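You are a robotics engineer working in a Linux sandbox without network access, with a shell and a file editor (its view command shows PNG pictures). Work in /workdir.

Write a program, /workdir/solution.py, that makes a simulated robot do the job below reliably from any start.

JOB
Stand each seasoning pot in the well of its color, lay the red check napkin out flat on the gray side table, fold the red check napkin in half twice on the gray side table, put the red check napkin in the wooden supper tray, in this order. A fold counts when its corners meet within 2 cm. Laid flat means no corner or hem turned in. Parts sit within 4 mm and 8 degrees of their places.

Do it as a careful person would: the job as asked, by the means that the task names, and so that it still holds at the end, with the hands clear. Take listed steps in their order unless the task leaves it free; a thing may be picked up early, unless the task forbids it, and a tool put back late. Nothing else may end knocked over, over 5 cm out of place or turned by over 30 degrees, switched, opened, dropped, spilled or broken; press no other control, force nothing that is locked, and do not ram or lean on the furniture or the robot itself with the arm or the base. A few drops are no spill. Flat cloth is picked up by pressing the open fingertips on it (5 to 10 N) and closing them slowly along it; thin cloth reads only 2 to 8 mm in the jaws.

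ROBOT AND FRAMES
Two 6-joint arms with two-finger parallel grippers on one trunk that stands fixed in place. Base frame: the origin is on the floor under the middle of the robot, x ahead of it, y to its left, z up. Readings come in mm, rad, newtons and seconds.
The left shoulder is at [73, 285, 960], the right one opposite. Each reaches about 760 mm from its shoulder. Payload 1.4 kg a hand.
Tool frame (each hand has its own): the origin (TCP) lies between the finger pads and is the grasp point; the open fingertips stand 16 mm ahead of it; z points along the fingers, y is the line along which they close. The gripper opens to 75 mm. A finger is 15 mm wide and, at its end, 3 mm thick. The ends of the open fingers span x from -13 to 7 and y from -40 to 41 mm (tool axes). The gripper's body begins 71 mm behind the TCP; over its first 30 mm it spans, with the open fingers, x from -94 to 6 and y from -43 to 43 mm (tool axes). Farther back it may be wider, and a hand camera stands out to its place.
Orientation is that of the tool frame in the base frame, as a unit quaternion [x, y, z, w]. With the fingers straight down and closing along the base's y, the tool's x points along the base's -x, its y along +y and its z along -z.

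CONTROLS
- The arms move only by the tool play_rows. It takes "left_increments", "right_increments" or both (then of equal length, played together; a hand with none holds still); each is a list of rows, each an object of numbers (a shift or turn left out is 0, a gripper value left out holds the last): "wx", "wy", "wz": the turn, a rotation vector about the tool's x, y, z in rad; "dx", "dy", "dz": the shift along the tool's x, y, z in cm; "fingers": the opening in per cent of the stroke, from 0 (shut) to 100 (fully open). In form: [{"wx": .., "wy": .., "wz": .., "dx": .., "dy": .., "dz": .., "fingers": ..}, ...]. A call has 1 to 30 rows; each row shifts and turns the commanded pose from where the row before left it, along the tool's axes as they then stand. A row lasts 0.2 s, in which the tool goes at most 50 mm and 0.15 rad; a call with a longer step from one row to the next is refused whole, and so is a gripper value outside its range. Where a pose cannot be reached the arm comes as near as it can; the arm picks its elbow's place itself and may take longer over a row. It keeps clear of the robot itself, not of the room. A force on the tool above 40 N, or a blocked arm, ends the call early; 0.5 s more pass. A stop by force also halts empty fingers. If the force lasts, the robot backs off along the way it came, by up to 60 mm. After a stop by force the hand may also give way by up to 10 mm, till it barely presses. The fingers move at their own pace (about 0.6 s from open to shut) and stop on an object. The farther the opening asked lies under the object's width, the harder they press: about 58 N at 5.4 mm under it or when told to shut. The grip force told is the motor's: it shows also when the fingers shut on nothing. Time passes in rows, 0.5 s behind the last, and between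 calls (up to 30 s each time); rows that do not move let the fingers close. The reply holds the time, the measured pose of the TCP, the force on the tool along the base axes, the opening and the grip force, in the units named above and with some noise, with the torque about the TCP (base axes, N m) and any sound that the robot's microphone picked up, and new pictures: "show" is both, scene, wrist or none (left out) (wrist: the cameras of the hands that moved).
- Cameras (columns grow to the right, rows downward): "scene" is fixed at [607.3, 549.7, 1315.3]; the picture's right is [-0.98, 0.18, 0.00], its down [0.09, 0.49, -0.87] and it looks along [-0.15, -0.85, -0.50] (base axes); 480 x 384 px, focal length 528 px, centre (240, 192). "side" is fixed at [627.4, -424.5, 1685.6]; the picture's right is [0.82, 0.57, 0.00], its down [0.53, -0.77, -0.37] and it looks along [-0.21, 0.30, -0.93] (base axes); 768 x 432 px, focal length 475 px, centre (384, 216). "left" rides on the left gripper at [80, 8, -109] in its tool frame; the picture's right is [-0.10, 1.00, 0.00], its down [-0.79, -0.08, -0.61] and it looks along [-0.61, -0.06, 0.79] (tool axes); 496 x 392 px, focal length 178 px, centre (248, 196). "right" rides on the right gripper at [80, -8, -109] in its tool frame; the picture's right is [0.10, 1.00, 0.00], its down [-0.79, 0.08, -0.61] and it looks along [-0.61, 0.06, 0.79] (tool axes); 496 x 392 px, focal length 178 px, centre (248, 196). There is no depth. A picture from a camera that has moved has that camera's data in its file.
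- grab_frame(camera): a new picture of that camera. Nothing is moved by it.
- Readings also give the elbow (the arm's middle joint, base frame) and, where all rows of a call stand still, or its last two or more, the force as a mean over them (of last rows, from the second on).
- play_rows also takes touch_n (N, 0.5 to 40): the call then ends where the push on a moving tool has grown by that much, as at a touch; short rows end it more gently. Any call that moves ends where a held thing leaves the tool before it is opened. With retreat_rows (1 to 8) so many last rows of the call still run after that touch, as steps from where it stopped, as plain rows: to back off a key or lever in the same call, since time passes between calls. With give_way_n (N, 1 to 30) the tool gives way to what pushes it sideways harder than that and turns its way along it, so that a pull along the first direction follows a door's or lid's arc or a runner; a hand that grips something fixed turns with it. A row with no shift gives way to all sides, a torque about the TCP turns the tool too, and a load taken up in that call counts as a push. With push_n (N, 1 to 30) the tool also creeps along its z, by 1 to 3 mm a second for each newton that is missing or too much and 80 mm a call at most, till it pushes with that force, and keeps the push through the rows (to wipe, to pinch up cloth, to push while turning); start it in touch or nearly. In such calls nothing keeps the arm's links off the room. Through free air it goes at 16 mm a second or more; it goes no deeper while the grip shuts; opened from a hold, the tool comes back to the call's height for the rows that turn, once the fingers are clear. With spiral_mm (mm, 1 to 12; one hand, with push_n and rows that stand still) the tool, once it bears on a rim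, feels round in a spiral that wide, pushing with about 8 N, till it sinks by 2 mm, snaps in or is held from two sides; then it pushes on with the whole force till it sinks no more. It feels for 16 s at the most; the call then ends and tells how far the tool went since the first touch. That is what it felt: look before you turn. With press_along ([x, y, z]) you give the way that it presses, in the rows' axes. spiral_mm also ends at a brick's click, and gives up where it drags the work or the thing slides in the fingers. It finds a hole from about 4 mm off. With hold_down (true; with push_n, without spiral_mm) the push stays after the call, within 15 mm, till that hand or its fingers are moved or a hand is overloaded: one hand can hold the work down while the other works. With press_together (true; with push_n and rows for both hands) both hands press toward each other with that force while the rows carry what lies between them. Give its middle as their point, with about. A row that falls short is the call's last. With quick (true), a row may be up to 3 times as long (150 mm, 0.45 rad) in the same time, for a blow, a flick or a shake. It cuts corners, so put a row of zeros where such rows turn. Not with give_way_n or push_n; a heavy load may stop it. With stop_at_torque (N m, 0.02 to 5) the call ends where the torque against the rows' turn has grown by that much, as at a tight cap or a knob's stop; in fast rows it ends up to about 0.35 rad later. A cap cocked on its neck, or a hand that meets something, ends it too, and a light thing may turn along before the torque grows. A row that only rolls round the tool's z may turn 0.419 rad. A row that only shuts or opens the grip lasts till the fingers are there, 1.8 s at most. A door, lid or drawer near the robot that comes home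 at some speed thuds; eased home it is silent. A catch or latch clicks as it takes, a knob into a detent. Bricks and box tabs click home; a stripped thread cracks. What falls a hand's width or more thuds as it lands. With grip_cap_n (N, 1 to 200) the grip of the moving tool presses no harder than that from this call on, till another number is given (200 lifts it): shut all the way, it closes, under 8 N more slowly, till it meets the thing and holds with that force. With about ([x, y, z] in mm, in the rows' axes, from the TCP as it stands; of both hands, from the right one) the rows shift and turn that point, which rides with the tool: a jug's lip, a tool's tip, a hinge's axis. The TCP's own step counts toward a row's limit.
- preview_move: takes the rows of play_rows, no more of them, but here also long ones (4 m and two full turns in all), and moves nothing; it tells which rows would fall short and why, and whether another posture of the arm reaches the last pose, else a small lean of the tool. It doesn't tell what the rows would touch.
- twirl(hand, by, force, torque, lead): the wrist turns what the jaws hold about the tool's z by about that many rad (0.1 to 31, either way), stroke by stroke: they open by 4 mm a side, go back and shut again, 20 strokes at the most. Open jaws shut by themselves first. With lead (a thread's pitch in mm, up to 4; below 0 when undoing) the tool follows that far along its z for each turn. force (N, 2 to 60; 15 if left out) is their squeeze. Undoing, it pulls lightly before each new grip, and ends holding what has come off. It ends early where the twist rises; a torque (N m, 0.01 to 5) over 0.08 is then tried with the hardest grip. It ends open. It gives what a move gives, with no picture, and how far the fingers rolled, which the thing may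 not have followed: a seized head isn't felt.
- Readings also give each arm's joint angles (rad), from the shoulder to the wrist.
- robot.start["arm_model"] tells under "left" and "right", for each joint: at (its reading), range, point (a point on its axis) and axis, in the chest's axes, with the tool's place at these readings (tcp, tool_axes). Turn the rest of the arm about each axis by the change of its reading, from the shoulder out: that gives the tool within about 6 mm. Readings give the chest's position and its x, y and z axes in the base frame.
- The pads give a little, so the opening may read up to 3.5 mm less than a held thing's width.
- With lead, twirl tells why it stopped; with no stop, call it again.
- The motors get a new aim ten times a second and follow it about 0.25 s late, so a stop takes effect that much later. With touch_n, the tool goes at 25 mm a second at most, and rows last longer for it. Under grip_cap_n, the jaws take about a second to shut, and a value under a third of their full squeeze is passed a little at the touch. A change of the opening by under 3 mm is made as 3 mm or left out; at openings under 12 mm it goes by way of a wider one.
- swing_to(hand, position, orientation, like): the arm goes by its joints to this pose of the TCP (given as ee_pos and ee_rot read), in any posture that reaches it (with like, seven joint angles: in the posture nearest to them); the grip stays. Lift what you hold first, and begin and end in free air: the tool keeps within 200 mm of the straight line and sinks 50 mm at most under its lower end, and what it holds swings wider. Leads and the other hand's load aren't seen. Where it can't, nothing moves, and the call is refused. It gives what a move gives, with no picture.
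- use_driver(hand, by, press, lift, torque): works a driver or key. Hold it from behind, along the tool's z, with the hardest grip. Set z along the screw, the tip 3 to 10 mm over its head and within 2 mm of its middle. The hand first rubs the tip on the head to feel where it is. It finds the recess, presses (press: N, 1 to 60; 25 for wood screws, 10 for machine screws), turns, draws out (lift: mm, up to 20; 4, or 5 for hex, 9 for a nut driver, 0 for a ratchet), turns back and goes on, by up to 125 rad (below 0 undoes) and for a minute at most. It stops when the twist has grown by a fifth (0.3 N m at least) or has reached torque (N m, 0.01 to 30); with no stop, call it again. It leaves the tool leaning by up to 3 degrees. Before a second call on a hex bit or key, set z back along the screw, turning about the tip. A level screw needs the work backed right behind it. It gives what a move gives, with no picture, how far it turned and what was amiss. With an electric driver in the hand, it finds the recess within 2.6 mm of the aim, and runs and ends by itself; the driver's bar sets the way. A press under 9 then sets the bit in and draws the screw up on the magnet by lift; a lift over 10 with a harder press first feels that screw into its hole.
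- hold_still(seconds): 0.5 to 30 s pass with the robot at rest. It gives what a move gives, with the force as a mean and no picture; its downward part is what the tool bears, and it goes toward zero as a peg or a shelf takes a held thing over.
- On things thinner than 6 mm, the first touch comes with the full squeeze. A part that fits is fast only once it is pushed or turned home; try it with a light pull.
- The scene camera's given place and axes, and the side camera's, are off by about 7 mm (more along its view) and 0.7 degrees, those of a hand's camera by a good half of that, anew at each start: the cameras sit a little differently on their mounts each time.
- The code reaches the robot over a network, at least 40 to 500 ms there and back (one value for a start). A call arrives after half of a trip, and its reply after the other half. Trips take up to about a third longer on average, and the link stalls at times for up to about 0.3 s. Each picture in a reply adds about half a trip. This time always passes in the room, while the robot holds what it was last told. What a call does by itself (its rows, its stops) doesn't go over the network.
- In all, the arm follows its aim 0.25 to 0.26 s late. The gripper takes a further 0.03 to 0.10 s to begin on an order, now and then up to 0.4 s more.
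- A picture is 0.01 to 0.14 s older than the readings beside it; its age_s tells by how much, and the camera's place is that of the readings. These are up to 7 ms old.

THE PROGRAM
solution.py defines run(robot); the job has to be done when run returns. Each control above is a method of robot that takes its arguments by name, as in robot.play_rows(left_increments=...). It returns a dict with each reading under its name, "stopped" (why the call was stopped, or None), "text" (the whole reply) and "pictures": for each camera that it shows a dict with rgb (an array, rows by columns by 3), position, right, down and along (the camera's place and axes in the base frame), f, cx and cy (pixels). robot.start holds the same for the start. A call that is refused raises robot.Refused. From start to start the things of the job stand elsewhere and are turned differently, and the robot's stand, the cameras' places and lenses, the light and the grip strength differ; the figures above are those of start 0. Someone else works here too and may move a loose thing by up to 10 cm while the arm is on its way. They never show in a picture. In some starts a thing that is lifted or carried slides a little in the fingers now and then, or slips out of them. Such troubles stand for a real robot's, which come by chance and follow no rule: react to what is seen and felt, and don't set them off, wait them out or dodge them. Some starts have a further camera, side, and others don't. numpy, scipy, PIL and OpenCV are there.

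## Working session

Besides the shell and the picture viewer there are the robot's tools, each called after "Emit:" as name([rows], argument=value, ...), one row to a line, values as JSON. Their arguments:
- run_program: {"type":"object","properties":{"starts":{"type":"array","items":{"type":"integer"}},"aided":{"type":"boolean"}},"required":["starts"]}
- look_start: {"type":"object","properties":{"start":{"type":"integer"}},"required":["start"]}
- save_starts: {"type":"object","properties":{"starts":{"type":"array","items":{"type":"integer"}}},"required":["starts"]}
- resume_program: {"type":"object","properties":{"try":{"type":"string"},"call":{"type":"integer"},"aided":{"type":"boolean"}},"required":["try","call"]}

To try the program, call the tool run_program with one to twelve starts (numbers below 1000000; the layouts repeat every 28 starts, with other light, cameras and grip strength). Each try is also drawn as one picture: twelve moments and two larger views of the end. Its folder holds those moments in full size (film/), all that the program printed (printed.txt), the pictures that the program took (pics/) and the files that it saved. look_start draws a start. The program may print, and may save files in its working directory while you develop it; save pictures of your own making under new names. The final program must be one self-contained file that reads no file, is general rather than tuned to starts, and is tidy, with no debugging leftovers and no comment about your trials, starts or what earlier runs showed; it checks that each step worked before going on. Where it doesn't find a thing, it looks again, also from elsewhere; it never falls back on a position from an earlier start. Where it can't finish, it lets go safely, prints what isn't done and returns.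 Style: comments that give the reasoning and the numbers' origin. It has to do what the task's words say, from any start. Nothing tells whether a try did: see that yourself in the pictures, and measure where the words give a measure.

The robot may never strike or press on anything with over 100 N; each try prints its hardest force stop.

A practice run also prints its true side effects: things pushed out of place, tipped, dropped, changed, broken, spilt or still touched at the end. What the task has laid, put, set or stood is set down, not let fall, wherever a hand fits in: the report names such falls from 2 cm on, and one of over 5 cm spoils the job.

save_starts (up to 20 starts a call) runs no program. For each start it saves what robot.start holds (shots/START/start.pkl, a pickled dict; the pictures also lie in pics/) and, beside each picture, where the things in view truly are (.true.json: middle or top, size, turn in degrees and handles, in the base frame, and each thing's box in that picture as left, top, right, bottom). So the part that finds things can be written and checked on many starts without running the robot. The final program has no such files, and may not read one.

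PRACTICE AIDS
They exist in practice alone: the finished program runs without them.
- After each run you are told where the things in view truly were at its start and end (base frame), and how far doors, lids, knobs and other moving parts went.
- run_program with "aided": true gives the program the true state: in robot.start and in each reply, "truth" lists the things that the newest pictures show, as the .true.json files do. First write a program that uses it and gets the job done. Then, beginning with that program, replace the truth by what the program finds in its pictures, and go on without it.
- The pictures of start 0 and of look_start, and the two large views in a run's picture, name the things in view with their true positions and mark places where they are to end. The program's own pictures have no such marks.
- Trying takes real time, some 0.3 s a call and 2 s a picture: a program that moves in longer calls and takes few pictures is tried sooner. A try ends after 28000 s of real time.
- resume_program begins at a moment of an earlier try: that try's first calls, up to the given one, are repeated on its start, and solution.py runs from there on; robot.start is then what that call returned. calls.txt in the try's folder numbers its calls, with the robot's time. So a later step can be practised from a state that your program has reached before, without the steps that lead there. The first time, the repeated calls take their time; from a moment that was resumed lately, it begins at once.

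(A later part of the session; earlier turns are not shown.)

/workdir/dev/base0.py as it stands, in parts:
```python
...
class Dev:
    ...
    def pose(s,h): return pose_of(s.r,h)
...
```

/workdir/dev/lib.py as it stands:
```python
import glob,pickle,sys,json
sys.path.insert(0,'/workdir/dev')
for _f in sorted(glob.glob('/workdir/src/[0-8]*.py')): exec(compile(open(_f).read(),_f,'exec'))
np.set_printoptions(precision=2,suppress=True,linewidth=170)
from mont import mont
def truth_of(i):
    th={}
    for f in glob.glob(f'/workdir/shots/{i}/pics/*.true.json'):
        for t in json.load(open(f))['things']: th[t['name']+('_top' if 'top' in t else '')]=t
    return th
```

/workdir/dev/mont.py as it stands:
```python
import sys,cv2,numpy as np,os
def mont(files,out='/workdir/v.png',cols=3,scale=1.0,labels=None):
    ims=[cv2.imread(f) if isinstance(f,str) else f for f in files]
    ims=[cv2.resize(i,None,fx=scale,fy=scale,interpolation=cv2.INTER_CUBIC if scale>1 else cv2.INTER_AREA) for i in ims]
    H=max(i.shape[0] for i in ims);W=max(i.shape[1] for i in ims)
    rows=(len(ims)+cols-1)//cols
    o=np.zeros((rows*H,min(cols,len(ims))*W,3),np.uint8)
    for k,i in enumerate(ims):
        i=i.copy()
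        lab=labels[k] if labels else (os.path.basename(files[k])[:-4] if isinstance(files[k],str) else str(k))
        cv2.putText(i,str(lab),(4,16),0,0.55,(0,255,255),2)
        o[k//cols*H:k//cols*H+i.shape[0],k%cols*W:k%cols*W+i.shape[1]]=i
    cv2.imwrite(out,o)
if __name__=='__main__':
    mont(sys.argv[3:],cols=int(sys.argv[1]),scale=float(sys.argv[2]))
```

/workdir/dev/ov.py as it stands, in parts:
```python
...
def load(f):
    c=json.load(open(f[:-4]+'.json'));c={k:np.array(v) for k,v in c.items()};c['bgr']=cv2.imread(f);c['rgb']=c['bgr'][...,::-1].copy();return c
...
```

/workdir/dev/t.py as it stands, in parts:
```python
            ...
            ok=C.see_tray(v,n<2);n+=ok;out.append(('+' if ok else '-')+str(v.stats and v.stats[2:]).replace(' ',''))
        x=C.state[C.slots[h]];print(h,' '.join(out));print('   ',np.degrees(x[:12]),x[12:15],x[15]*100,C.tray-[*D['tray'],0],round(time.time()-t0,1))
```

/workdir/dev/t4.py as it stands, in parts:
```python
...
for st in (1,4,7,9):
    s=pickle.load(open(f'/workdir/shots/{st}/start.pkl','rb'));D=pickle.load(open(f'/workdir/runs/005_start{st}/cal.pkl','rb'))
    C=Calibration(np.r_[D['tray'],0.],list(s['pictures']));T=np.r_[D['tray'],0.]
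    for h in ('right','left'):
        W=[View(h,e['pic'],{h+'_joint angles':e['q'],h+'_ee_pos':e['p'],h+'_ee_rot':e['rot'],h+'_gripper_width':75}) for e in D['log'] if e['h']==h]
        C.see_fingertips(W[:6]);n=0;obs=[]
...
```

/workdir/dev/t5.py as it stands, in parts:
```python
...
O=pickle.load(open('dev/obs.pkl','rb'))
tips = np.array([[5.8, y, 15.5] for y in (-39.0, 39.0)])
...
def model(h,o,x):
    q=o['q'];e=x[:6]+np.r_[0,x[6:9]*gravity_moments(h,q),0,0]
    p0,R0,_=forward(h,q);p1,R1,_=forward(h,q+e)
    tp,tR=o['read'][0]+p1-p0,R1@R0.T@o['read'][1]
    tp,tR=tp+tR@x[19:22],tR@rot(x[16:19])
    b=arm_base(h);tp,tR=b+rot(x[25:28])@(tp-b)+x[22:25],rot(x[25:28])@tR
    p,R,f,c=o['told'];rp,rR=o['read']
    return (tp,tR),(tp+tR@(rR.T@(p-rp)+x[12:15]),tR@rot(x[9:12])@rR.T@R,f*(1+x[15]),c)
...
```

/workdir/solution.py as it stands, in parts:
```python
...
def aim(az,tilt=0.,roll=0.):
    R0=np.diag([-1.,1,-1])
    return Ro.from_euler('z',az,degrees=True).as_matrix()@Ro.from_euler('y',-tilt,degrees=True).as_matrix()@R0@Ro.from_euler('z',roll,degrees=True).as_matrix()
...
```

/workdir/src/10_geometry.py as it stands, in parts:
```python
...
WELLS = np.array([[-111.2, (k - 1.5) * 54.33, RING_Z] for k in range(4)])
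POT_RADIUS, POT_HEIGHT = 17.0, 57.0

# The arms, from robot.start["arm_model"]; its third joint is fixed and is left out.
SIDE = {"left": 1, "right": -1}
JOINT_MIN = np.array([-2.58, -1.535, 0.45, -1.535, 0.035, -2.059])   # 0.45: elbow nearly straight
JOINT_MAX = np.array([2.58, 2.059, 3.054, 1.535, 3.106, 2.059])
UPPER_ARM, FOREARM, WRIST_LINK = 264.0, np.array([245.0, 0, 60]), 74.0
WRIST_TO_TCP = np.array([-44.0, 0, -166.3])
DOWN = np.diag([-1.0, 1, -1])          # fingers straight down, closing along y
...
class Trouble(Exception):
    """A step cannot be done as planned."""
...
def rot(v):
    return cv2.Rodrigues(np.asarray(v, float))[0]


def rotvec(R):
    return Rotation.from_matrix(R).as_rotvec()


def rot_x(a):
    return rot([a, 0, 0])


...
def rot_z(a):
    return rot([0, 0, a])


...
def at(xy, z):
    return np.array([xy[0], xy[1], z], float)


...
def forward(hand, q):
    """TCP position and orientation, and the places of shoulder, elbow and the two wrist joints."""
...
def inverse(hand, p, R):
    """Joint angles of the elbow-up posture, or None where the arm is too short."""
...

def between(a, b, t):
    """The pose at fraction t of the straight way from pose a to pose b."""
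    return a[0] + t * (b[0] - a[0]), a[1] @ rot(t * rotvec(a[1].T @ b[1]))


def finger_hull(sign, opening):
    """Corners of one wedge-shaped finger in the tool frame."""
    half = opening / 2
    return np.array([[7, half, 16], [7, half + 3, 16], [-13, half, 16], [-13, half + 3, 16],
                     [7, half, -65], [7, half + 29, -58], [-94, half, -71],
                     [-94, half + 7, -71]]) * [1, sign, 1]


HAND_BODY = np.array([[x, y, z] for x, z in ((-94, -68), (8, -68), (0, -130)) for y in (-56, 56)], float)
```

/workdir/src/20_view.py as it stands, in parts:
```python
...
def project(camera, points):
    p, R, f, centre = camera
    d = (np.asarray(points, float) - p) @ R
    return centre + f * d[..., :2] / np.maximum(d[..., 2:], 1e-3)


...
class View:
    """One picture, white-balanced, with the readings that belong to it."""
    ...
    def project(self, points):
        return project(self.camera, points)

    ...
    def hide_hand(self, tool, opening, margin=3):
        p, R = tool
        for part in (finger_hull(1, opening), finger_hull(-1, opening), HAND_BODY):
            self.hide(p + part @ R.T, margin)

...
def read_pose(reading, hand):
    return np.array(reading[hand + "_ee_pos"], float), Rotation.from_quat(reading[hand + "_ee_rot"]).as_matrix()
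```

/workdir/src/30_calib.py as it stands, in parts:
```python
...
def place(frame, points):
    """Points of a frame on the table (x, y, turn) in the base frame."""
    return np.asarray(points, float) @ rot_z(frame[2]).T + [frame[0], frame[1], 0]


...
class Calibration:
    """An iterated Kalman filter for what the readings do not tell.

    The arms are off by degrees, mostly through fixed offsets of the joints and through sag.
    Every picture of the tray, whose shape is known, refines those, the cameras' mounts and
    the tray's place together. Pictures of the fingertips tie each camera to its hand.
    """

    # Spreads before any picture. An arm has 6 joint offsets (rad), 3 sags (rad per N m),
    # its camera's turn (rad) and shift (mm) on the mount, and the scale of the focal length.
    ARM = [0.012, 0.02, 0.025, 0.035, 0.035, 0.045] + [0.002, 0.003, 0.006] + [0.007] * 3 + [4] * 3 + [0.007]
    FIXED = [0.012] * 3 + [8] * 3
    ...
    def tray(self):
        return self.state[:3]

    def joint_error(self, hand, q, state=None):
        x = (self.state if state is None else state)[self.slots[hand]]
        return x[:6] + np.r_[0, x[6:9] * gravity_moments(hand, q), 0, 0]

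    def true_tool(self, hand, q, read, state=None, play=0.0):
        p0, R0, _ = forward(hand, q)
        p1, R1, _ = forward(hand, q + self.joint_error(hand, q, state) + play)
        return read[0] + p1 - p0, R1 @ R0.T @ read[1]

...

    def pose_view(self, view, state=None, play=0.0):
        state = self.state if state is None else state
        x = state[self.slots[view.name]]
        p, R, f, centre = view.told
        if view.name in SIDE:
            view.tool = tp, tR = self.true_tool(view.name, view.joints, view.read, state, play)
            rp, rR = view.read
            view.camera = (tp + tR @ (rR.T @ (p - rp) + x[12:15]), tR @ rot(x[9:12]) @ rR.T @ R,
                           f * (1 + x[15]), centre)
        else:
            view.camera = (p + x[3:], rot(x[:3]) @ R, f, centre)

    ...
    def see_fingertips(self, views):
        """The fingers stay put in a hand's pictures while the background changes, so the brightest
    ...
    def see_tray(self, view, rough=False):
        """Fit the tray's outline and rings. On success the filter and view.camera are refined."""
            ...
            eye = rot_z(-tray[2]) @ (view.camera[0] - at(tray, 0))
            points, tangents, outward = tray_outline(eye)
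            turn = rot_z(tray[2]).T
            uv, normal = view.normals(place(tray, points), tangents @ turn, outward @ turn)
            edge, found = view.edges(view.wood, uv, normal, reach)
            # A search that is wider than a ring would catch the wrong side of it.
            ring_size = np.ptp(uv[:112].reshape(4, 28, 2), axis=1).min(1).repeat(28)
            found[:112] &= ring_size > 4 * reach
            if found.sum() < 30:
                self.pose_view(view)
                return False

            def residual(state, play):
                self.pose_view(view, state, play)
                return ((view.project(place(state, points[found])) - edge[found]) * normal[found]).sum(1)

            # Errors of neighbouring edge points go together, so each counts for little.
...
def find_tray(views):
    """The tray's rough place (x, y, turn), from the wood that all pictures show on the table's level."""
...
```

```bash
cd /workdir; cat > dev/t6.py <<'EOF'
from lib import *
from scipy.optimize import least_squares
src=open('dev/t5.py').read();exec(src[:src.index('base=[')])
J=[0.008,0.008,0.008,0.05,0.04,0.05];S=[0.002,0.003,0.006];CAM=[0.007]*3+[4]*3+[1e-4]
VAR={'bs':J+S+CAM+[1e-6]*6+[20]*3+[1e-6]*3,'bs+br':J+S+CAM+[1e-6]*6+[20]*3+[.015]*3,'bs+ts':J+S+CAM+[1e-6]*3+[6]*3+[20]*3+[1e-6]*3,'bs+ts+br':J+S+CAM+[1e-6]*3+[6]*3+[20]*3+[.015]*3}
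for (st,h),D in O.items():
  s0=pickle.load(open(f'/workdir/shots/{st}/start.pkl','rb'))
  o0=dict(q=np.delete(s0[h+'_joint angles'],2),read=read_pose(s0,h),told=D['obs'][0]['told'])
  for name,sp in VAR.items():
    sp=np.array(sp)
    def res(y):
        x=y*sp;r=[]
        for o in D['obs']:
            t,c=model(h,o,x);r.append(((project(c,o['P'])-o['e'])*o['n']).sum(1))
        r=np.concatenate(r);r=np.sign(r)*np.sqrt(2*(np.sqrt(1+r*r)-1))
        return np.r_[r/3,(project(c,t[0]+tips@t[1].T)-D['tips']).ravel()/.5,y]
    s=least_squares(res,np.zeros(28),max_nfev=25);x=s.x*sp
    print(st,h[0],name.ljust(9),'c %.0f'%s.cost,'q',np.degrees(x[:6]).round(1),'sag',np.degrees(x[6:9]),'cam',x[12:15].round(0),'ts',x[19:22].round(0),'bs',x[22:25].round(0),np.degrees(x[25:28]).round(1),'err0',(model(h,o0,x)[0][0]-o0['read'][0]).round(0))
  print('    start pose',o0['read'][0],'fk-read',np.array([forward(h,o['q'])[0]-o['read'][0] for o in D['obs']]).mean(0),np.array([forward(h,o['q'])[0]-o['read'][0] for o in D['obs']]).std(0))
EOF
python3 dev/t6.py
```

```text
1 r bs        c 81 q [-0.3 -0.4 -0.3  1.9 -1.6 -1.1] sag [0.02 0.04 0.32] cam [  9.  -2. -10.] ts [-0.  0. -0.] bs [ 6. -3. -5.] [ 0. -0. -0.] err0 [-1. -1. -0.]
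1 r bs+br     c 80 q [-0.1 -0.1 -0.4  1.9 -1.6 -1.1] sag [0.01 0.05 0.33] cam [  8.  -2. -10.] ts [ 0.  0. -0.] bs [ 5. -3. -6.] [ 0.1 -0.4 -0.3] err0 [-1. -2. -1.]
1 r bs+ts     c 72 q [-0.4 -0.4 -0.3  2.  -1.5 -1. ] sag [ 0.03 -0.    0.19] cam [ 6. -2. -6.] ts [ 2. -1. -5.] bs [ 7. -3. -7.] [-0. -0. -0.] err0 [-3. -2.  4.]
1 r bs+ts+br  c 70 q [-0.1  0.  -0.4  2.  -1.6 -1. ] sag [ 0.03 -0.    0.16] cam [ 6. -2. -7.] ts [ 2. -1. -6.] bs [ 6. -3. -8.] [-0.  -0.5 -0.3] err0 [-3. -2.  3.]
    start pose [ 329.8 -288.9  982.6] fk-read [-0.   -0.08 -0.09] [0.21 0.17 0.26]
1 l bs        c 50 q [0.1 0.1 0.3 2.6 0.7 4.4] sag [-0.    0.05  0.3 ] cam [-5.  1.  9.] ts [-0. -0. -0.] bs [14.  7. -1.] [ 0. -0. -0.] err0 [ 7. 14. -2.]
1 l bs+br     c 46 q [-0.   0.2  0.4  2.5  0.6  4.5] sag [-0.01  0.04  0.21] cam [-6.  1.  9.] ts [-0. -0. -0.] bs [11.  6. -1.] [ 0.4 -0.6  0. ] err0 [ 4. 12. -2.]
1 l bs+ts     c 47 q [0.1 0.1 0.4 2.9 0.8 4.3] sag [ 0.01 -0.    0.08] cam [-5.  1.  9.] ts [-1. -0. -5.] bs [15.  6. -5.] [ 0. -0. -0.] err0 [ 8. 14. -0.]
1 l bs+ts+br  c 45 q [0.  0.2 0.4 2.8 0.7 4.5] sag [0.01 0.   0.1 ] cam [-6.  1.  9.] ts [-1.  1. -4.] bs [12.  5. -5.] [ 0.2 -0.7  0. ] err0 [ 5. 13. -1.]
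    start pose [271.4  20.  988.3] fk-read [0.1  0.01 0.05] [0.21 0.23 0.19]
4 r bs        c 85 q [ 0.5 -0.6  0.3 -2.6  1.6  2.1] sag [0.04 0.19 0.05] cam [-3. -3. -5.] ts [ 0. -0.  0.] bs [-10.   0.  -2.] [ 0. -0.  0.] err0 [-0. -0. -2.]
4 r bs+br     c 78 q [ 0.2  0.2  0.1 -2.6  1.7  2.2] sag [0.03 0.18 0.1 ] cam [-4. -3. -4.] ts [-0. -0.  0.] bs [-13.  -2.  -5.] [ 0.2 -1.   0.5] err0 [-2. -1. -3.]
4 r bs+ts     c 69 q [ 0.3 -0.3  0.  -2.3  1.5  2.1] sag [0.04 0.11 0.07] cam [-4. -4. -0.] ts [ 4. -1. -5.] bs [-8.  1. -2.] [ 0. -0.  0.] err0 [-3. -0.  3.]
4 r bs+ts+br  c 67 q [ 0.1  0.1 -0.  -2.4  1.6  2.1] sag [0.04 0.1  0.04] cam [-4. -3. -1.] ts [ 4. -1. -5.] bs [-10.  -1.  -4.] [ 0.3 -0.6  0.4] err0 [-4. -2.  2.]
    start pose [ 284.7 -273.4  957.2] fk-read [ 0.17 -0.01  0.02] [0.19 0.3  0.27]
4 l bs        c 53 q [-0.1  0.2  0.2  3.6 -2.5  5.8] sag [ 0.02  0.04 -0.11] cam [ 3. -1. -7.] ts [-0.  0.  0.] bs [14. 12. -9.] [ 0. -0.  0.] err0 [-1. 15. -7.]
4 l bs+br     c 48 q [-0.1  0.2  0.1  3.5 -2.7  5.9] sag [ 0.01  0.03 -0.09] cam [ 3. -1. -7.] ts [ 0. -0. -0.] bs [10. 10. -6.] [ 0.7 -0.5  0.3] err0 [-4. 14. -6.]
4 l bs+ts     c 50 q [-0.   0.2  0.2  3.9 -2.3  6. ] sag [ 0.03  0.03 -0.16] cam [ 3. -1. -6.] ts [ 3.  0. -2.] bs [17. 10. -7.] [ 0. -0.  0.] err0 [-2. 15. -2.]
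4 l bs+ts+br  c 46 q [-0.1  0.2  0.1  3.7 -2.6  6.1] sag [ 0.01  0.02 -0.1 ] cam [ 3. -0. -6.] ts [ 4.  2. -0.] bs [11.  8. -2.] [ 0.8 -0.5  0.3] err0 [-6. 13. -2.]
    start pose [273.4 -11.2 957.5] fk-read [ 0.05 -0.01 -0.01] [0.22 0.28 0.36]
7 r bs        c 66 q [-0.2 -0.5  0.1 -1.  -0.9 -1.7] sag [-0.02 -0.04  0.24] cam [-2. -2.  4.] ts [0. 0. 0.] bs [-5.  1. -2.] [ 0. -0. -0.] err0 [-1.  1. -2.]
7 r bs+br     c 63 q [-0.  -0.1  0.  -1.1 -0.9 -1.6] sag [-0.03 -0.01  0.21] cam [-2. -2.  4.] ts [-0. -0.  0.] bs [-6. -1. -3.] [ 0.2 -0.5 -0.1] err0 [-2.  0. -2.]
7 r bs+ts     c 60 q [-0.3 -0.5  0.  -0.8 -0.9 -1.8] sag [-0.01 -0.06  0.17] cam [-3. -2.  7.] ts [ 2.  0. -3.] bs [-4.  0. -4.] [ 0. -0. -0.] err0 [-2.  1.  1.]
7 r bs+ts+br  c 58 q [-0.  -0.1 -0.  -1.  -0.9 -1.8] sag [-0.02 -0.05  0.12] cam [-3. -2.  6.] ts [ 1.  0. -4.] bs [-6. -1. -5.] [ 0.2 -0.5 -0.1] err0 [-3.  0.  1.]
    start pose [ 307.5 -302.7  957.3] fk-read [-0.01 -0.02 -0.05] [0.21 0.2  0.37]
7 l bs        c 53 q [ 0.8  0.  -0.1 -1.5  1.5 -0.7] sag [0.01 0.27 0.42] cam [2. 1. 2.] ts [-0.  0.  0.] bs [-1.  4. -6.] [ 0. -0. -0.] err0 [ 2. -0. -7.]
7 l bs+br     c 45 q [ 0.1  0.1  0.2 -1.7  0.8 -0.5] sag [-0.    0.13  0.14] cam [2. 1. 2.] ts [ 0. -0. -0.] bs [-3.  4. -1.] [ 0.9 -0.7 -0.5] err0 [ 0. -1. -6.]
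7 l bs+ts     c 47 q [ 0.9 -0.  -0.1 -0.9  1.5 -0.6] sag [0.02 0.21 0.1 ] cam [1. 1. 4.] ts [-0.  0. -8.] bs [  2.   2. -12.] [ 0. -0. -0.] err0 [ 4. -1. -4.]
7 l bs+ts+br  c 41 q [ 0.2  0.1  0.2 -1.2  1.  -0.3] sag [ 0.01  0.1  -0.08] cam [2. 1. 4.] ts [ 1.  1. -6.] bs [ 1.  2. -5.] [ 0.8 -0.7 -0.6] err0 [ 1. -2. -3.]
    start pose [274.1   5.9 957.7] fk-read [0.14 0.07 0.04] [0.23 0.31 0.36]
9 r bs        c 77 q [ 0.5 -0.5  0.2  5.3  1.5  0.6] sag [0.06 0.04 0.54] cam [ 4. -4. -6.] ts [ 0. -0.  0.] bs [22.  4. -9.] [ 0. -0.  0.] err0 [-2.  0. -2.]
9 r bs+br     c 66 q [0.2 0.2 0.1 5.  1.5 0.7] sag [0.04 0.07 0.51] cam [ 3. -3. -6.] ts [ 0.  0. -0.] bs [18.  0. -8.] [ 0.7 -0.8  0.6] err0 [-4. -3. -1.]
9 r bs+ts     c 72 q [ 0.4 -0.5  0.2  5.6  1.4  0.7] sag [ 0.08 -0.03  0.31] cam [ 3. -4. -4.] ts [ 1. -1. -5.] bs [ 23.   4. -12.] [ 0. -0.  0.] err0 [-2. -1.  1.]
9 r bs+ts+br  c 62 q [0.2 0.2 0.2 5.2 1.5 0.7] sag [ 0.06 -0.02  0.29] cam [ 2. -3. -4.] ts [ 0. -0. -5.] bs [ 19.   1. -12.] [ 0.5 -1.   0.5] err0 [-4. -3.  1.]
    start pose [ 276.3 -283.1 1008. ] fk-read [ 0.05 -0.09  0.15] [0.22 0.28 0.23]
9 l bs        c 52 q [ 0.1  0.  -0.1 -5.1 -1.2 -2.2] sag [0.05 0.08 0.38] cam [-4. -3.  4.] ts [ 0. -0.  0.] bs [-18.   6.  -1.] [ 0.  0. -0.] err0 [ -9. -13.  -2.]
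9 l bs+br     c 51 q [ 0.  -0.1 -0.2 -5.3 -1.2 -2.2] sag [0.03 0.09 0.37] cam [-4. -3.  4.] ts [-0. -0.  0.] bs [-19.   7.   2.] [ 0.4  0.2 -0.1] err0 [ -9. -12.  -1.]
9 l bs+ts     c 51 q [ 0.1 -0.  -0.1 -4.9 -1.1 -2.2] sag [0.05 0.05 0.28] cam [-4. -3.  5.] ts [-1.  0. -3.] bs [-18.   5.  -3.] [-0.  0. -0.] err0 [ -8. -12.  -0.]
9 l bs+ts+br  c 50 q [ 0.  -0.1 -0.1 -5.  -1.1 -2.3] sag [0.04 0.06 0.29] cam [-4. -3.  5.] ts [-1. -0. -4.] bs [-17.   6.  -2.] [ 0.1  0.2 -0.2] err0 [ -7. -12.   0.]
    start pose [268.7 -42.2 957.8] fk-read [0.21 0.04 0.04] [0.27 0.24 0.34]
```

```bash
cd /workdir; python3 - <<'EOF'
import re
s=open('src/30_calib.py').read()
a=s.index('    The arms are off by degrees');b=s.index('    FIXED = ')
s=s[:a]+'''    The wrists are off by degrees, through fixed offsets of the joints and through sag, so the
    hands stray from their readings the more they leave their home posture. Every picture of
    the tray, whose shape is known, refines those errors, the cameras' mounts and the tray's
    place together. Pictures of the fingertips tie each camera to its hand.
    """

    # Spreads before any picture. An arm has 6 joint offsets (rad), 3 sags (rad per N m), its
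    # camera's turn (rad) and shift (mm) on the mount, and shifts of its base and tool (mm).
    ARM = ([0.008] * 3 + [0.05, 0.04, 0.05] + [0.001, 0.002, 0.005]
           + [0.007] * 3 + [4] * 3 + [3] * 3 + [2, 1, 3])
'''+s[b:]
a=s.index('    def true_tool');b=s.index('    def pose_view')
s=s[:a]+'''    def shift(self, hand, R, state=None):
        """What is left of the TCP's error after the joints' share, which counts from home."""
        x = (self.state if state is None else state)[self.slots[hand]]
        strayed = forward(hand, HOME_JOINTS + x[:6])[0] - forward(hand, HOME_JOINTS)[0]
        return x[15:18] + R @ x[18:21] - strayed

    def true_tool(self, hand, q, read, state=None, play=0.0):
        p0, R0, _ = forward(hand, q)
        p1, R1, _ = forward(hand, q + self.joint_error(hand, q, state) + play)
        return read[0] + p1 - p0 + self.shift(hand, R1, state), R1 @ R0.T @ read[1]

    def read_joints(self, hand, pose):
        """The joint readings at which the hand truly has this pose, or None."""
        q = inverse(hand, pose[0] - self.shift(hand, pose[1]), pose[1])
        return None if q is None else q - self.joint_error(hand, q)

'''+s[b:]
s=s.replace('''tR @ rot(x[9:12]) @ rR.T @ R,
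                           f * (1 + x[15]), centre)''','''tR @ rot(x[9:12]) @ rR.T @ R, f, centre)''')
s=s.replace('''            if found.sum() < 30:''','''            # Wood is grainy and shaded towards its edges, which makes it look a little smaller.
            edge += np.repeat([0.15, 0.55, 0.45], [84, 28, 96])[:, None] * normal
            if found.sum() < 30:''')
open('src/30_calib.py','w').write(s)
s=open('src/10_geometry.py').read()
s=s.replace('''def between(a''','''HOME_JOINTS = inverse("right", np.array([290.0, -285, 980]), DOWN)


def between(a''')
open('src/10_geometry.py','w').write(s)
EOF
sed -i 's/,x\[15\]\*100,/,x[15:21],/' dev/t.py; python3 dev/t.py | tail -20
```

```text
scene True (206, 208, 183, 0.27, 0) side True (160, 208, 144, 0.22, 1) [-4.54 -2.93 -0.  ]
right +(165,0.27,2) +(182,0.19,1) +(174,0.14,1) +(152,0.19,1) +(157,0.2,1) +(174,0.23,2) +(138,0.37,1) +(155,0.39,0) +(181,0.24,1) +(159,0.22,1) +(183,0.33,0) +(164,0.27,1) +(183,0.19,1) +(169,0.18,0) +(184,0.21,0) +(179,0.17,1)
    [-0.2  -0.11 -0.17  1.62 -1.64 -1.17  0.01  0.02  0.16  0.07 -0.06 -0.04] [ 6.8  -2.12 -6.73] [-0.35 -0.68 -0.45  2.23  0.13 -3.38] [0.3  1.29 0.  ] 1.5
left -(68,0.49,4) -(49,0.61,3) -(93,0.7,4) +(86,0.25,4) +(116,0.39,1) +(66,0.23,1) +(126,0.35,1) +(171,0.26,2) +(115,0.28,0) +(95,0.28,0) +(131,0.36,1) +(145,0.2,1)
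    [ 0.06  0.    0.21  2.88  1.18  4.56 -0.    0.02  0.11 -0.11 -0.45  0.04] [-6.12  1.45 12.14] [-1.09  2.52 -0.79  0.99  0.1  -1.74] [ 1.24 -1.21  0.  ] 2.7
scene True (207, 208, 183, 0.3, 1) side True (205, 207, 182, 0.2, 1) [-0.03  1.66 -0.  ]
right +(178,0.19,2) +(185,0.23,0) +(164,0.25,2) +(166,0.3,2) +(161,0.22,1) +(172,0.24,1) +(172,0.29,2) +(162,0.27,0) +(185,0.2,0) +(134,0.31,0) +(152,0.19,1) +(168,0.26,1) +(159,0.17,1) +(174,0.22,0) +(174,0.27,0) +(186,0.28,0)
    [ 0.1  -0.17 -0.21 -2.6   1.43  2.07 -0.    0.02  0.15 -0.27 -0.43  0.17] [-3.22 -4.41 -1.3 ] [-0.04  0.42 -1.31  1.62 -0.23 -2.16] [ 0.04 -0.76 -0.  ] 1.4
left +(162,0.28,7) +(148,0.28,1) +(176,0.26,1) +(159,0.29,0) +(75,0.28,0) +(84,0.34,2) +(101,0.38,0) +(83,0.27,0) +(91,0.24,1) +(109,0.35,1) +(77,0.25,0) +(148,0.28,0)
    [ 0.1   0.18  0.07  3.93 -1.74  5.83  0.02  0.01  0.05  0.1   0.14 -0.05] [ 3.8  -1.86 -5.9 ] [-0.68  0.75 -1.19  1.2   0.39 -0.51] [ 0.66 -1.53 -0.  ] 2.5
scene True (202, 208, 176, 0.29, 1) side True (208, 208, 179, 0.29, 1) [ 1.62  2.93 -0.  ]
right +(148,0.23,1) +(188,0.25,3) +(176,0.23,0) +(170,0.24,0) +(145,0.26,2) +(178,0.19,1) +(164,0.19,0) +(187,0.16,1) +(174,0.2,0) +(169,0.19,1) +(154,0.2,0) +(161,0.28,1) +(190,0.21,2) +(171,0.24,1) +(146,0.24,0) +(163,0.19,0)
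    [-0.1  -0.46 -0.08 -0.94 -0.99 -1.65 -0.01  0.02  0.11 -0.18 -0.38 -0.25] [-2.94 -1.99  6.84] [ 0.08  0.48 -1.53  1.74  0.13 -1.9 ] [1.85 0.23 0.  ] 1.5
left +(104,0.3,1) +(104,0.22,0) +(99,0.3,1) +(143,0.26,0) +(81,0.28,0) +(96,0.24,0) +(57,0.18,0) +(180,0.24,2) +(167,0.26,0) +(156,0.29,0) +(158,0.26,1) +(154,0.35,1)
    [ 0.31  0.08 -0.11 -0.66  1.94 -0.94  0.02  0.02  0.06  0.18  0.12  0.02] [1.73 1.64 3.7 ] [-0.58  1.26 -2.7   1.27  0.1  -0.04] [ 2.77 -0.55  0.  ] 2.5
scene True (208, 208, 187, 0.37, 2) side True (196, 197, 174, 0.23, 0) [ 2.17  3.83 -0.  ]
right +(167,0.28,3) +(137,0.21,1) +(179,0.27,3) +(184,0.26,3) +(174,0.29,3) +(154,0.28,4) +(176,0.26,0) +(121,0.26,1) +(184,0.25,1) +(135,0.23,1) +(157,0.34,1) +(173,0.31,1) +(162,0.25,1) +(146,0.36,1) +(164,0.37,1) +(173,0.22,1)
    [ 0.19 -0.08  0.04  5.08  1.21  0.71 -0.01  0.03  0.17 -0.15 -0.64 -0.14] [ 2.46 -4.28 -3.55] [ 0.1   0.65 -0.78  1.51 -0.5  -2.48] [ 0.71 -0.19 -0.01] 1.5
left +(122,0.24,3) +(107,0.22,0) +(129,0.24,0) +(116,0.24,1) +(116,0.27,0) +(115,0.26,1) +(175,0.27,0) +(133,0.27,0) +(129,0.28,0) +(150,0.25,0) +(144,0.21,0) +(123,0.32,1)
    [-0.04 -0.05 -0.23 -4.47 -1.03 -2.31  0.01  0.01  0.04  0.26 -0.09  0.11] [-3.84 -3.33  4.78] [ 0.71  1.27 -2.01  0.05 -0.01  1.05] [ 0.33 -1.09 -0.  ] 2.6
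```

```bash
cd /workdir; cat > src/40_rig.py <<'EOF'


# -------------------------------------------------------------------- motion
class Rig:
    """Both arms, commanded by true poses: (position, rotation) pairs in the base frame."""

    def __init__(self, robot):
        self.robot, self.reading = robot, robot.start
        self.command = {hand: read_pose(self.reading, hand) for hand in SIDE}
        self.fixed = [name for name in robot.start["pictures"] if name not in SIDE]
        self.cal = Calibration(np.zeros(3), self.fixed + list(SIDE))
        self.pots = {}   # colour: middle of the top, for the pots that stand somewhere

    def joints(self, hand):
        return np.delete(self.reading[hand + "_joint angles"], 2)

    def tool(self, hand):
        """Where the hand is."""
        return self.cal.true_tool(hand, self.joints(hand), read_pose(self.reading, hand))

    def goal(self, hand):
        """Where the hand was last told to be."""
        q = inverse(hand, *self.command[hand])
        return self.cal.true_tool(hand, self.joints(hand) if q is None else q, self.command[hand])

    def opening(self, hand):
        return self.reading[hand + "_gripper_width"]

    def clearance(self, hand, pose, opening=75.0, ignore=None):
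        """The least gap between the hand and the room, pots included and the table's top left out."""
        points = pose[0] + hand_points(hand, opening) @ pose[1].T
        local = (points - at(self.cal.tray, 0)) @ rot_z(self.cal.tray[2])
        gaps = [WALLS[0] - local[:, 0], local[:, 1] - WALLS[1]]
        gaps += [np.maximum(low - local, local - high).max(1) for low, high in NEIGHBOURS]
        gaps += [np.maximum(np.linalg.norm(points[:, :2] - top[:2], axis=1) - POT_RADIUS, points[:, 2] - top[2])
                 for colour, top in self.pots.items() if colour != ignore]
        return np.min(gaps)

    def slack(self, hand, pose):
        """How far (rad) the arm stays from its joints' limits in this pose; below 0 out of reach."""
        q = self.cal.read_joints(hand, pose)
        return -1.0 if q is None else min((q - JOINT_MIN).min(), (JOINT_MAX - q).min())

    def play(self, rows, **options):
        """Play rows for one or both hands; returns why they stopped early, or None."""
        self.reading = self.robot.play_rows(**{hand + "_increments": r for hand, r in rows.items()}, **options)
        lost = self.reading["stopped"] or "push_n" in options or "out of reach" in self.reading["text"]
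        for hand in rows:
            p, R = self.command[hand]
            for row in rows[hand]:
                p = p + R @ [10 * row.get(k, 0) for k in ("dx", "dy", "dz")]
                R = R @ rot([row.get(k, 0) for k in ("wx", "wy", "wz")])
            # Whatever ends a call early also puts the command where the tool has got to.
            self.command[hand] = read_pose(self.reading, hand) if lost else (p, R)
        return self.reading["stopped"]

    def move(self, paths, step=40.0, opening=None, **options):
        """Go along straight lines through lists of poses, one list for each hand that moves,
        by `step` mm a row at the most. Returns why the move stopped early, or None."""
        true = {hand: self.goal(hand) for hand in paths}
        told = {hand: self.command[hand] for hand in paths}
        rows = {hand: [] for hand in paths}
        for poses in zip(*paths.values()):
            ends = dict(zip(paths, poses))
            count = int(max(max(np.linalg.norm(p - true[hand][0]) / step,
                                np.linalg.norm(rotvec(true[hand][1].T @ R)) / min(0.13, step / 120))
                            for hand, (p, R) in ends.items())) + 1
            for hand in paths:
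                for i in range(count):
                    q = self.cal.read_joints(hand, between(true[hand], ends[hand], (i + 1) / count))
                    if q is None:
                        raise Trouble(f"the {hand} hand does not reach {ends[hand][0].round()}")
                    (p0, R0), (p1, R1) = told[hand], forward(hand, q)[:2]
                    row = np.r_[R0.T @ (p1 - p0) / 10, rotvec(R0.T @ R1)].tolist()
                    rows[hand].append(dict(zip(("dx", "dy", "dz", "wx", "wy", "wz"), row)))
                    told[hand] = p1, R1
            true = ends
        for r in rows.values():
            if opening is not None:
                r[0]["fingers"] = opening / 0.75
        for first in range(0, len(r), 30):
            if self.play({hand: r[first:first + 30] for hand, r in rows.items()}, **options):
                return self.reading["stopped"]
        return None

    def go(self, paths, **options):
        """A move through free air, where nothing should stop it."""
        stopped = self.move(paths, **options)
        if stopped:
            raise Trouble(stopped)

    def grip(self, openings, **options):
        self.play({hand: [{"fingers": mm / 0.75}] for hand, mm in openings.items()}, **options)

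    def look(self, name):
        """A new picture, placed by the calibration, with the hands masked out."""
        view = View(name, self.robot.grab_frame(camera=name)["pictures"][name], self.reading)
        self.cal.pose_view(view)
        if name in SIDE:
            view.hide_hand(view.tool, view.opening)
        return view
EOF
cat >> src/10_geometry.py <<'EOF'


def hand_points(hand, opening):
    """Points that outline the hand: along the fingers' edges, the body, the camera and the wrist."""
    t = np.linspace(0, 1, 6)[:, None, None]
    fingers = [(hull[:4] + t * (hull[4:] - hull[:4])).reshape(-1, 3)
               for hull in (finger_hull(1, opening), finger_hull(-1, opening))]
    camera = np.array([[x, y + 8 * SIDE[hand], z] for x, z in ((70, -85), (108, -110), (85, -150)) for y in (-25, 25)])
    wrist = np.array([[x, y, -190] for x in (-85, 0) for y in (-45, 45)])
    return np.vstack(fingers + [HAND_BODY, camera, wrist])
EOF
python3 - <<'EOF'
s=open('/workdir/src/10_geometry.py').read()
s=s.replace('''POT_RADIUS, POT_HEIGHT = 17.0, 57.0
''','''POT_RADIUS, POT_HEIGHT = 17.0, 57.0
# The tray stands in a corner of the room. In its frame: the wall behind it (x), the wall to its
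# right (y), and boxes round other people's things and their leaning card on the table's left.
WALLS = (160.0, -155.0)
NEIGHBOURS = np.array([[[-250, 513, 0], [160, 1100, 760]], [[-60, 513, 0], [160, 1100, 830]],
                       [[50, 513, 0], [160, 1100, 1100]]], float)
''')
open('/workdir/src/10_geometry.py','w').write(s)
EOF
python3 - <<'EOF'
import pickle
s=pickle.load(open('/workdir/shots/0/start.pkl','rb'))
print(s['pictures']['right'].keys(), s['pictures']['right'].get('age_s'))
import json
print(open('/workdir/runs/005_start1/calls.txt').read()[:1500])
EOF
python3 dev/mont.py 3 1.0 runs/005_start1/pics/00[3-8]*right.png; ls runs/005_start1/pics | head -30
```

```text
dict_keys(['position', 'right', 'down', 'along', 'f', 'cx', 'cy', 'age_s', 'rgb']) 0.119
1 2.2 s play_rows
2 3.8 s play_rows
3 4.7 s play_rows
4 6.8 s play_rows
5 7.6 s play_rows
6 9.1 s play_rows
7 10.0 s play_rows
8 11.9 s play_rows
9 12.7 s play_rows
10 14.2 s play_rows
11 15.1 s play_rows
12 16.8 s play_rows
13 17.6 s play_rows
14 19.4 s play_rows
15 20.2 s play_rows
16 22.3 s play_rows
17 23.2 s play_rows
18 25.5 s play_rows
19 26.3 s play_rows
20 29.2 s play_rows
21 30.1 s play_rows
22 33.0 s play_rows
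23 33.8 s play_rows
24 35.4 s play_rows
25 36.2 s play_rows
26 38.3 s play_rows
27 39.2 s play_rows
28 40.7 s play_rows
29 41.5 s play_rows
30 43.3 s play_rows
31 44.2 s play_rows
32 45.9 s play_rows
33 46.7 s play_rows
34 49.1 s play_rows
35 50.2 s play_rows
36 52.6 s play_rows
37 53.4 s play_rows
38 54.8 s play_rows
39 55.6 s play_rows
40 56.7 s play_rows
41 57.5 s play_rows
42 59.7 s play_rows
43 60.5 s play_rows
44 61.8 s play_rows
45 62.7 s play_rows
46 64.2 s play_rows
47 65.0 s play_rows
48 67.1 s play_rows
49 68.0 s play_rows
50 69.5 s play_rows
51 70.3 s play_rows
52 72.7 s play_rows
53 73.5 s play_rows
54 74.8 s play_rows
55 75.7 s play_rows
56 77.6 s play_rows
57 78.4 s play_rows
58 80.1 s play_rows
59 81.0 s play_rows

000_left.json
000_left.png
000_right.json
000_right.png
000_scene.json
000_scene.png
000_side.json
000_side.png
003_right.json
003_right.png
006_right.json
006_right.png
008_right.json
008_right.png
011_right.json
011_right.png
013_right.json
013_right.png
015_right.json
015_right.png
018_right.json
018_right.png
020_right.json
020_right.png
023_right.json
023_right.png
026_right.json
026_right.png
028_right.json
028_right.png
```

```bash
cd /workdir; cat >> src/40_rig.py <<'EOF'

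    def travel(self, hand, pose, opening=None):
        """Go from one pose above all things to another, on an arc that the joints can follow."""
        start, end = inverse(hand, *self.goal(hand)), inverse(hand, *pose)
        if start is None or end is None:
            raise Trouble(f"the {hand} hand does not reach {pose[0].round()}")
        count = int(abs(end - start).max() / 0.25) + 1
        path = [forward(hand, start + (end - start) * (i + 1) / count)[:2] for i in range(count)]
        floor = min(self.goal(hand)[0][2], pose[0][2])
        self.go({hand: [(at(p, max(p[2], floor)), R) for p, R in path]}, opening=opening)

    def park(self, hand):
        """High up in front of its own shoulder, out of the other hand's way."""
        self.travel(hand, (np.array([215.0, 320 * SIDE[hand], 1000]), aim(0, 5)))

    def look_from(self, hand, pose):
        self.travel(hand, pose)
        return self.look(hand)

    def vantage(self, hand, target, height, heading, lean, tilt=0.0):
        """A pose with the TCP at `height` from which the camera sees `target` just above the
        fingertips; it leans further if the arm is too short. None if there is no such pose."""
        for more in range(0, 45, 5):
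            R = aim(heading, lean + more) @ rot_x(np.radians(tilt))
            sight = R @ [-0.33, 0, 0.94]
            camera = R @ [80, 0, -109]
            p = target + sight * (height + camera[2] - target[2]) / sight[2] - camera
            if self.slack(hand, (p, R)) > 0.1 and self.clearance(hand, (p, R)) > 25:
                return p, R
        return None

    def calibrate(self):
        """Find the tray, then look at it with each hand from several sides. Returns the pictures."""
        views = [View(name, picture, self.reading) for name, picture in self.robot.start["pictures"].items()]
        tray = find_tray(views)
        if tray is None:
            raise Trouble("the tray is not to be seen")
        self.cal.state[:3] = tray
        for view in views:
            if view.name in self.fixed:
                self.cal.see_tray(view, rough=True)
        self.park("left")
        tours = {"right": [(-110, 0, 960, 0, 10, 0), (-90, 30, 900, -40, 5, 10), (-130, 60, 940, -30, 25, -10),
                           (-140, 20, 880, 15, 0, -8), (-110, 90, 980, 10, 25, 12)],
                 "left": [(-70, 60, 960, -70, 30, 0), (-90, 60, 900, -45, 35, 12), (-60, 80, 920, -90, 30, -15),
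                          (-60, 70, 990, -60, 40, 0), (-70, 90, 880, -65, 25, 5)]}
        seen = []
        for hand, tour in tours.items():
            poses = [self.vantage(hand, place(self.cal.tray, [x, y, 750]), *angles) for x, y, *angles in tour]
            views = [self.look_from(hand, pose) for pose in poses if pose]
            self.cal.see_fingertips(views)
            fits = 0
            for view in views + views[:2]:
                view.free[:] = 1
                self.cal.pose_view(view)
                view.hide_hand(view.tool, view.opening)
                fits += self.cal.see_tray(view, rough=fits < 2)
            print(hand, len(views), fits, np.degrees(self.cal.state[self.cal.slots[hand]][:6]).round(1), self.cal.tray.round(2))
            if fits < 2:
                raise Trouble(f"the {hand} hand's camera does not find the tray")
            self.park(hand)
            seen += views
        return seen
EOF
cat > dev/build.py <<'EOF'
import glob,sys
files=sorted(glob.glob('/workdir/src/[0-8]*.py'))+(sys.argv[1:] or ['/workdir/src/90_run.py'])
open('/workdir/solution.py','w').write(''.join(open(f).read() for f in files))
EOF
cat > dev/t7.py <<'EOF'
from lib import *
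class R0:
    start=pickle.load(open('/workdir/shots/0/start.pkl','rb'))
r=Rig(R0)
tours = {"right": [(-110, 0, 960, 0, 10, 0), (-90, 30, 900, -40, 5, 10), (-130, 60, 940, -30, 25, -10),
                           (-140, 20, 880, 15, 0, -8), (-110, 90, 980, 10, 25, 12)],
                 "left": [(-70, 60, 960, -70, 30, 0), (-90, 60, 900, -45, 35, 12), (-60, 80, 920, -90, 30, -15),
                          (-60, 70, 990, -60, 40, 0), (-70, 90, 880, -65, 25, 5)]}
for tx,ty in ((480,-330),(580,-330),(480,-480),(580,-480)):
    r.cal.state[:2]=tx,ty
    for h,t in tours.items():
        P=[r.vantage(h,place(r.cal.tray,[x,y,750]),*a) for x,y,*a in t]
        print(tx,ty,h,[None if p is None else (p[0].round().tolist(),round(np.degrees(np.arccos(-p[1][2,2])))) for p in P],r.slack(h,(np.array([215.0, 320 * SIDE[h], 1000]), aim(0, 5))),r.clearance(h,(np.array([215.0, 320 * SIDE[h], 1000]), aim(0, 5))))
EOF
python3 dev/t7.py
```

```text
480 -330 right [([297.0, -330.0, 960.0], 10), ([388.0, -263.0, 900.0], 11), ([215.0, -239.0, 940.0], 27), ([341.0, -329.0, 880.0], 8), ([190.0, -211.0, 980.0], 28)] 0.15068431263807303 98.5
480 -330 left [([347.0, -97.0, 960.0], 30), ([319.0, -137.0, 900.0], 37), ([362.0, -109.0, 920.0], 33), ([256.0, 24.0, 990.0], 40), ([384.0, -151.0, 880.0], 30)] 0.15068431263807303 176.03313285556774
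580 -330 right [([397.0, -330.0, 960.0], 10), ([477.0, -253.0, 900.0], 14), ([315.0, -239.0, 940.0], 27), ([441.0, -329.0, 880.0], 8), ([290.0, -211.0, 980.0], 28)] 0.15068431263807303 98.5
580 -330 left [([433.0, -58.0, 960.0], 35), ([419.0, -137.0, 900.0], 37), ([462.0, -109.0, 920.0], 33), ([356.0, 24.0, 990.0], 40), ([465.0, -104.0, 880.0], 40)] 0.15068431263807303 223.45079463129844
480 -480 right [([297.0, -480.0, 960.0], 10), ([388.0, -413.0, 900.0], 11), ([215.0, -389.0, 940.0], 27), ([341.0, -479.0, 880.0], 8), ([190.0, -361.0, 980.0], 28)] 0.15068431263807303 248.5
480 -480 left [([333.0, -208.0, 960.0], 35), ([298.0, -259.0, 900.0], 41), ([356.0, -226.0, 920.0], 38), ([256.0, -126.0, 990.0], 40), ([351.0, -218.0, 880.0], 45)] 0.15068431263807303 176.03313285556774
580 -480 right [([397.0, -480.0, 960.0], 10), ([488.0, -413.0, 900.0], 11), ([315.0, -389.0, 940.0], 27), ([441.0, -479.0, 880.0], 8), ([290.0, -361.0, 980.0], 28)] 0.15068431263807303 248.5
580 -480 left [([415.0, -160.0, 960.0], 40), ([370.0, -220.0, 900.0], 46), ([448.0, -184.0, 920.0], 42), ([356.0, -126.0, 990.0], 40), ([432.0, -168.0, 880.0], 50)] 0.15068431263807303 223.45079463129844
```

```bash
cd /workdir; sed -i 's/(-130, 60, 940, -30, 25, -10)/(-100, 60, 940, -30, 15, -10)/; s/(-110, 90, 980, 10, 25, 12)/(-80, 90, 960, 10, 15, 12)/' src/40_rig.py
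cat > dev/devtools.py <<'EOF'


# ---- development only
import pickle, time, os, json
np.set_printoptions(precision=1, suppress=True, linewidth=170)
T0 = time.time()
def truth(rig, name='red check napkin', cams=None):
    for c in cams or rig.fixed[::-1] + ['right', 'left']:
        for t in rig.robot.grab_frame(camera=c).get('truth') or []:
            if t['name'] == name and 'centre' in t: return t
def nap(rig, tag='', cams=None):
    t = truth(rig, cams=cams)
    if t is None: print('   NAP', tag, None); return
    print('   NAP', tag, np.array(t['own_corners']).astype(int).tolist(), t.get('lies_open'), t.get('top_z'), 't', rig.reading['t'], 'real', round(time.time() - T0))
    return np.array(t['own_corners'], float)
def st(rig, h, tag=''):
    print('  ', tag, h, rig.tool(h)[0], 'F', rig.reading[h + '_ft_force'], 'w', rig.opening(h), rig.reading['stopped'] and rig.reading['stopped'][:70])
def key(robot): return str(np.round(robot.start['pictures']['scene']['position'] if 'scene' in robot.start.get('pictures', {}) else robot.grab_frame(camera='scene')['pictures']['scene']['position']).astype(int).tolist()).replace(' ', '')
def save_cal(rig): pickle.dump((rig.cal.state, rig.cal.cov, rig.fixed), open('cal.pkl', 'wb'))
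EOF
cat > dev/e1.py <<'EOF'
def run(robot):
    print(os.getcwd(), os.path.exists('/workdir/src'))
    rig = Rig(robot)
    rig.calibrate(); save_cal(rig)
    print([t['centre'] for t in robot.start['truth'] if t['name']=='wooden supper tray'])
    c = nap(rig)
    m = c.mean(0)
    for a in ((960,0,10),(880,0,10),(860,60,10)):
        p = rig.vantage('right', m, *a)
        if p: rig.look_from('right', p)
    for i in (2,0):
        p = rig.vantage('right', c[i], 830, 20, 10)
        if p: rig.look_from('right', p)
    rig.travel('right',(at(rig.goal('right')[0],900)-[60,0,0],aim(0,20)))
    rig.park('right')
    p = rig.vantage('left', c[3], 850, -20, 10)
    if p: rig.look_from('left', p)
    rig.park('left')
    print('t', rig.reading['t'], time.time()-T0)
EOF
python3 dev/build.py dev/devtools.py dev/e1.py; python3 - <<'EOF'
import sys; sys.path.insert(0,'/workdir/dev')
from lib import *
for i in range(28):
    T=truth_of(i);t=np.array(T['wooden supper tray']['centre'])
    n=T['red check napkin']
    print(i,t[:2],(np.array(n['own_corners'])-[t[0],t[1],740]).astype(int).tolist(),[ (np.array(T[c+' seasoning pot']['centre'])-t)[:2].astype(int).tolist() for c in ('green','red','black','white') if c+' seasoning pot' in T])
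EOF
```

```text
0 [ 580. -380.] [[-52, 335, 11], [6, 274, 1], [46, 311, 1], [2, 453, 2]] [[-120, 258], [-220, -77], [-149, 174], [-180, 28]]
1 [ 530. -330.] [[-107, 257, 5], [-58, 177, 1], [16, 233, 1], [-47, 400, 1]] [[-199, 114], [-184, -50], [-171, 173], [-209, 31]]
2 [ 530. -380.] [[-27, 340, 3], [15, 264, 1], [81, 275, 1], [31, 443, 1]] [[-219, 52], [-192, -113], [-220, 183], [-201, -48]]
3 [ 530. -330.] [[-131, 334, 1], [-83, 260, 1], [-29, 291, 15], [-96, 462, 1]] [[-196, 65], [-187, -90], [-182, 158], [-166, 215]]
4 [ 580. -380.] [[-55, 310, 4], [24, 267, 1], [48, 314, 5], [-83, 476, 6]] [[-203, 45], [-222, -102], [-156, 273], [-205, -36]]
5 [ 530. -380.] [[-109, 333, 5], [-49, 269, 1], [11, 330, 26], [-44, 478, 1]] [[-187, 204], [-217, -94], [-197, 107], [-185, -8]]
6 [ 480. -330.] [[-103, 357, 1], [-69, 265, 1], [-24, 288, 2], [-21, 464, 1]] [[-183, 158], [-224, 93], [-186, -52], [-235, 14]]
7 [ 530. -430.] [[-84, 300, 1], [-61, 203, 1], [39, 261, 1], [7, 398, 1]] [[-238, 51], [-206, -6], [-181, 60], [-76, 161]]
8 [ 580. -380.] [[-19, 367, 1], [5, 272, 1], [66, 287, 1], [43, 466, 1]] [[-190, 123], [-192, -3], [-169, 244], [-212, -64]]
9 [ 530. -480.] [[-48, 291, 1], [16, 223, 2], [67, 265, 15], [-5, 445, 1]] [[-208, 76], [-192, -106], [-150, 205], [-184, -25]]
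10 [ 530. -430.] [[-71, 315, 1], [-16, 246, 1], [45, 287, 1], [-38, 456, 1]] [[-138, 154], [-210, -119], [-202, 112], [-201, -53]]
11 [ 530. -380.] [[-68, 257, 15], [-9, 194, 2], [44, 242, 5], [-14, 407, 2]] [[-123, 211], [-219, -115], [-189, 56], [-185, -36]]
12 [ 530. -380.] [[-113, 298, 5], [-59, 237, 1], [-16, 267, 1], [-74, 456, 13]] [[-58, 171], [-226, -73], [-202, 171], [-181, -11]]
13 [ 530. -380.] [[-27, 349, 9], [23, 280, 1], [64, 327, 2], [-30, 479, 1]] [[-211, 164], [-205, -57], [-72, 155], [-206, 12]]
14 [ 530. -430.] [[-29, 362, 1], [-2, 261, 1], [132, 315, 1], [41, 464, 25]] [[-151, 287], [-196, -119], [-192, 83], [-196, -45]]
15 [ 530. -430.] [[-52, 307, 2], [14, 253, 1], [55, 295, 1], [-12, 470, 1]] [[-184, 31], [-186, 164], [-220, 94], [-187, -30]]
16 [ 580. -380.] [[-62, 370, 1], [-50, 268, 1], [60, 321, 3], [-13, 486, 1]] [[-132, 276], [-188, 16], [-158, 192], [-197, 271]]
17 [ 530. -330.] [[-104, 269, 4], [-34, 230, 1], [5, 309, 31], [-110, 409, 1]] [[-112, 207], [-196, -104], [-2, 234], [-195, 166]]
18 [ 530. -480.] [[-82, 257, 8], [-20, 186, 1], [31, 226, 37], [-59, 397, 1]] [[-203, 54], [-188, -102], [-172, 226], [-182, -27]]
19 [ 530. -430.] [[-76, 272, 1], [-10, 218, 1], [43, 272, 16], [-44, 423, 1]] [[-123, 158], [-220, -94], [-164, 283], [-200, -15]]
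20 [ 530. -380.] [[-94, 352, 1], [-74, 274, 2], [-11, 281, 1], [-28, 474, 1]] [[-32, 166], [-208, -113], [-196, 119], [-185, -3]]
21 [ 530. -430.] [[-101, 326, 1], [-74, 253, 1], [3, 272, 2], [-8, 455, 1]] [[-147, 258], [-207, -58], [-215, 183], [-220, 32]]
22 [ 530. -380.] [[-71, 288, 1], [-37, 215, 1], [36, 241, 1], [8, 433, 1]] [[-182, 76], [-211, -113], [-95, 162], [-220, -16]]
23 [ 530. -330.] [[-40, 352, 1], [-26, 257, 1], [108, 314, 4], [38, 458, 1]] [[-219, 56], [-184, 122], [-119, 207], [-183, -79]]
24 [ 580. -330.] [[-109, 349, 5], [-50, 281, 1], [0, 307, 5], [-75, 498, 2]] [[-229, 90], [-183, -112], [-163, 171], [-192, -29]]
25 [ 580. -480.] [[-81, 281, 6], [-14, 228, 1], [41, 285, 1], [-32, 430, 1]] [[-199, 45], [-200, -48], [-84, 198], [-154, 231]]
26 [ 530. -480.] [[-27, 277, 1], [-19, 195, 1], [65, 217, 2], [59, 393, 1]] [[-197, 169], [-183, -45], [-181, 79], [-119, 155]]
27 [ 530. -380.] [[-51, 359, 3], [-24, 279, 1], [37, 289, 17], [4, 481, 4]] [[-195, 176], [-186, -120], [-200, 21], [-146, 238]]
```

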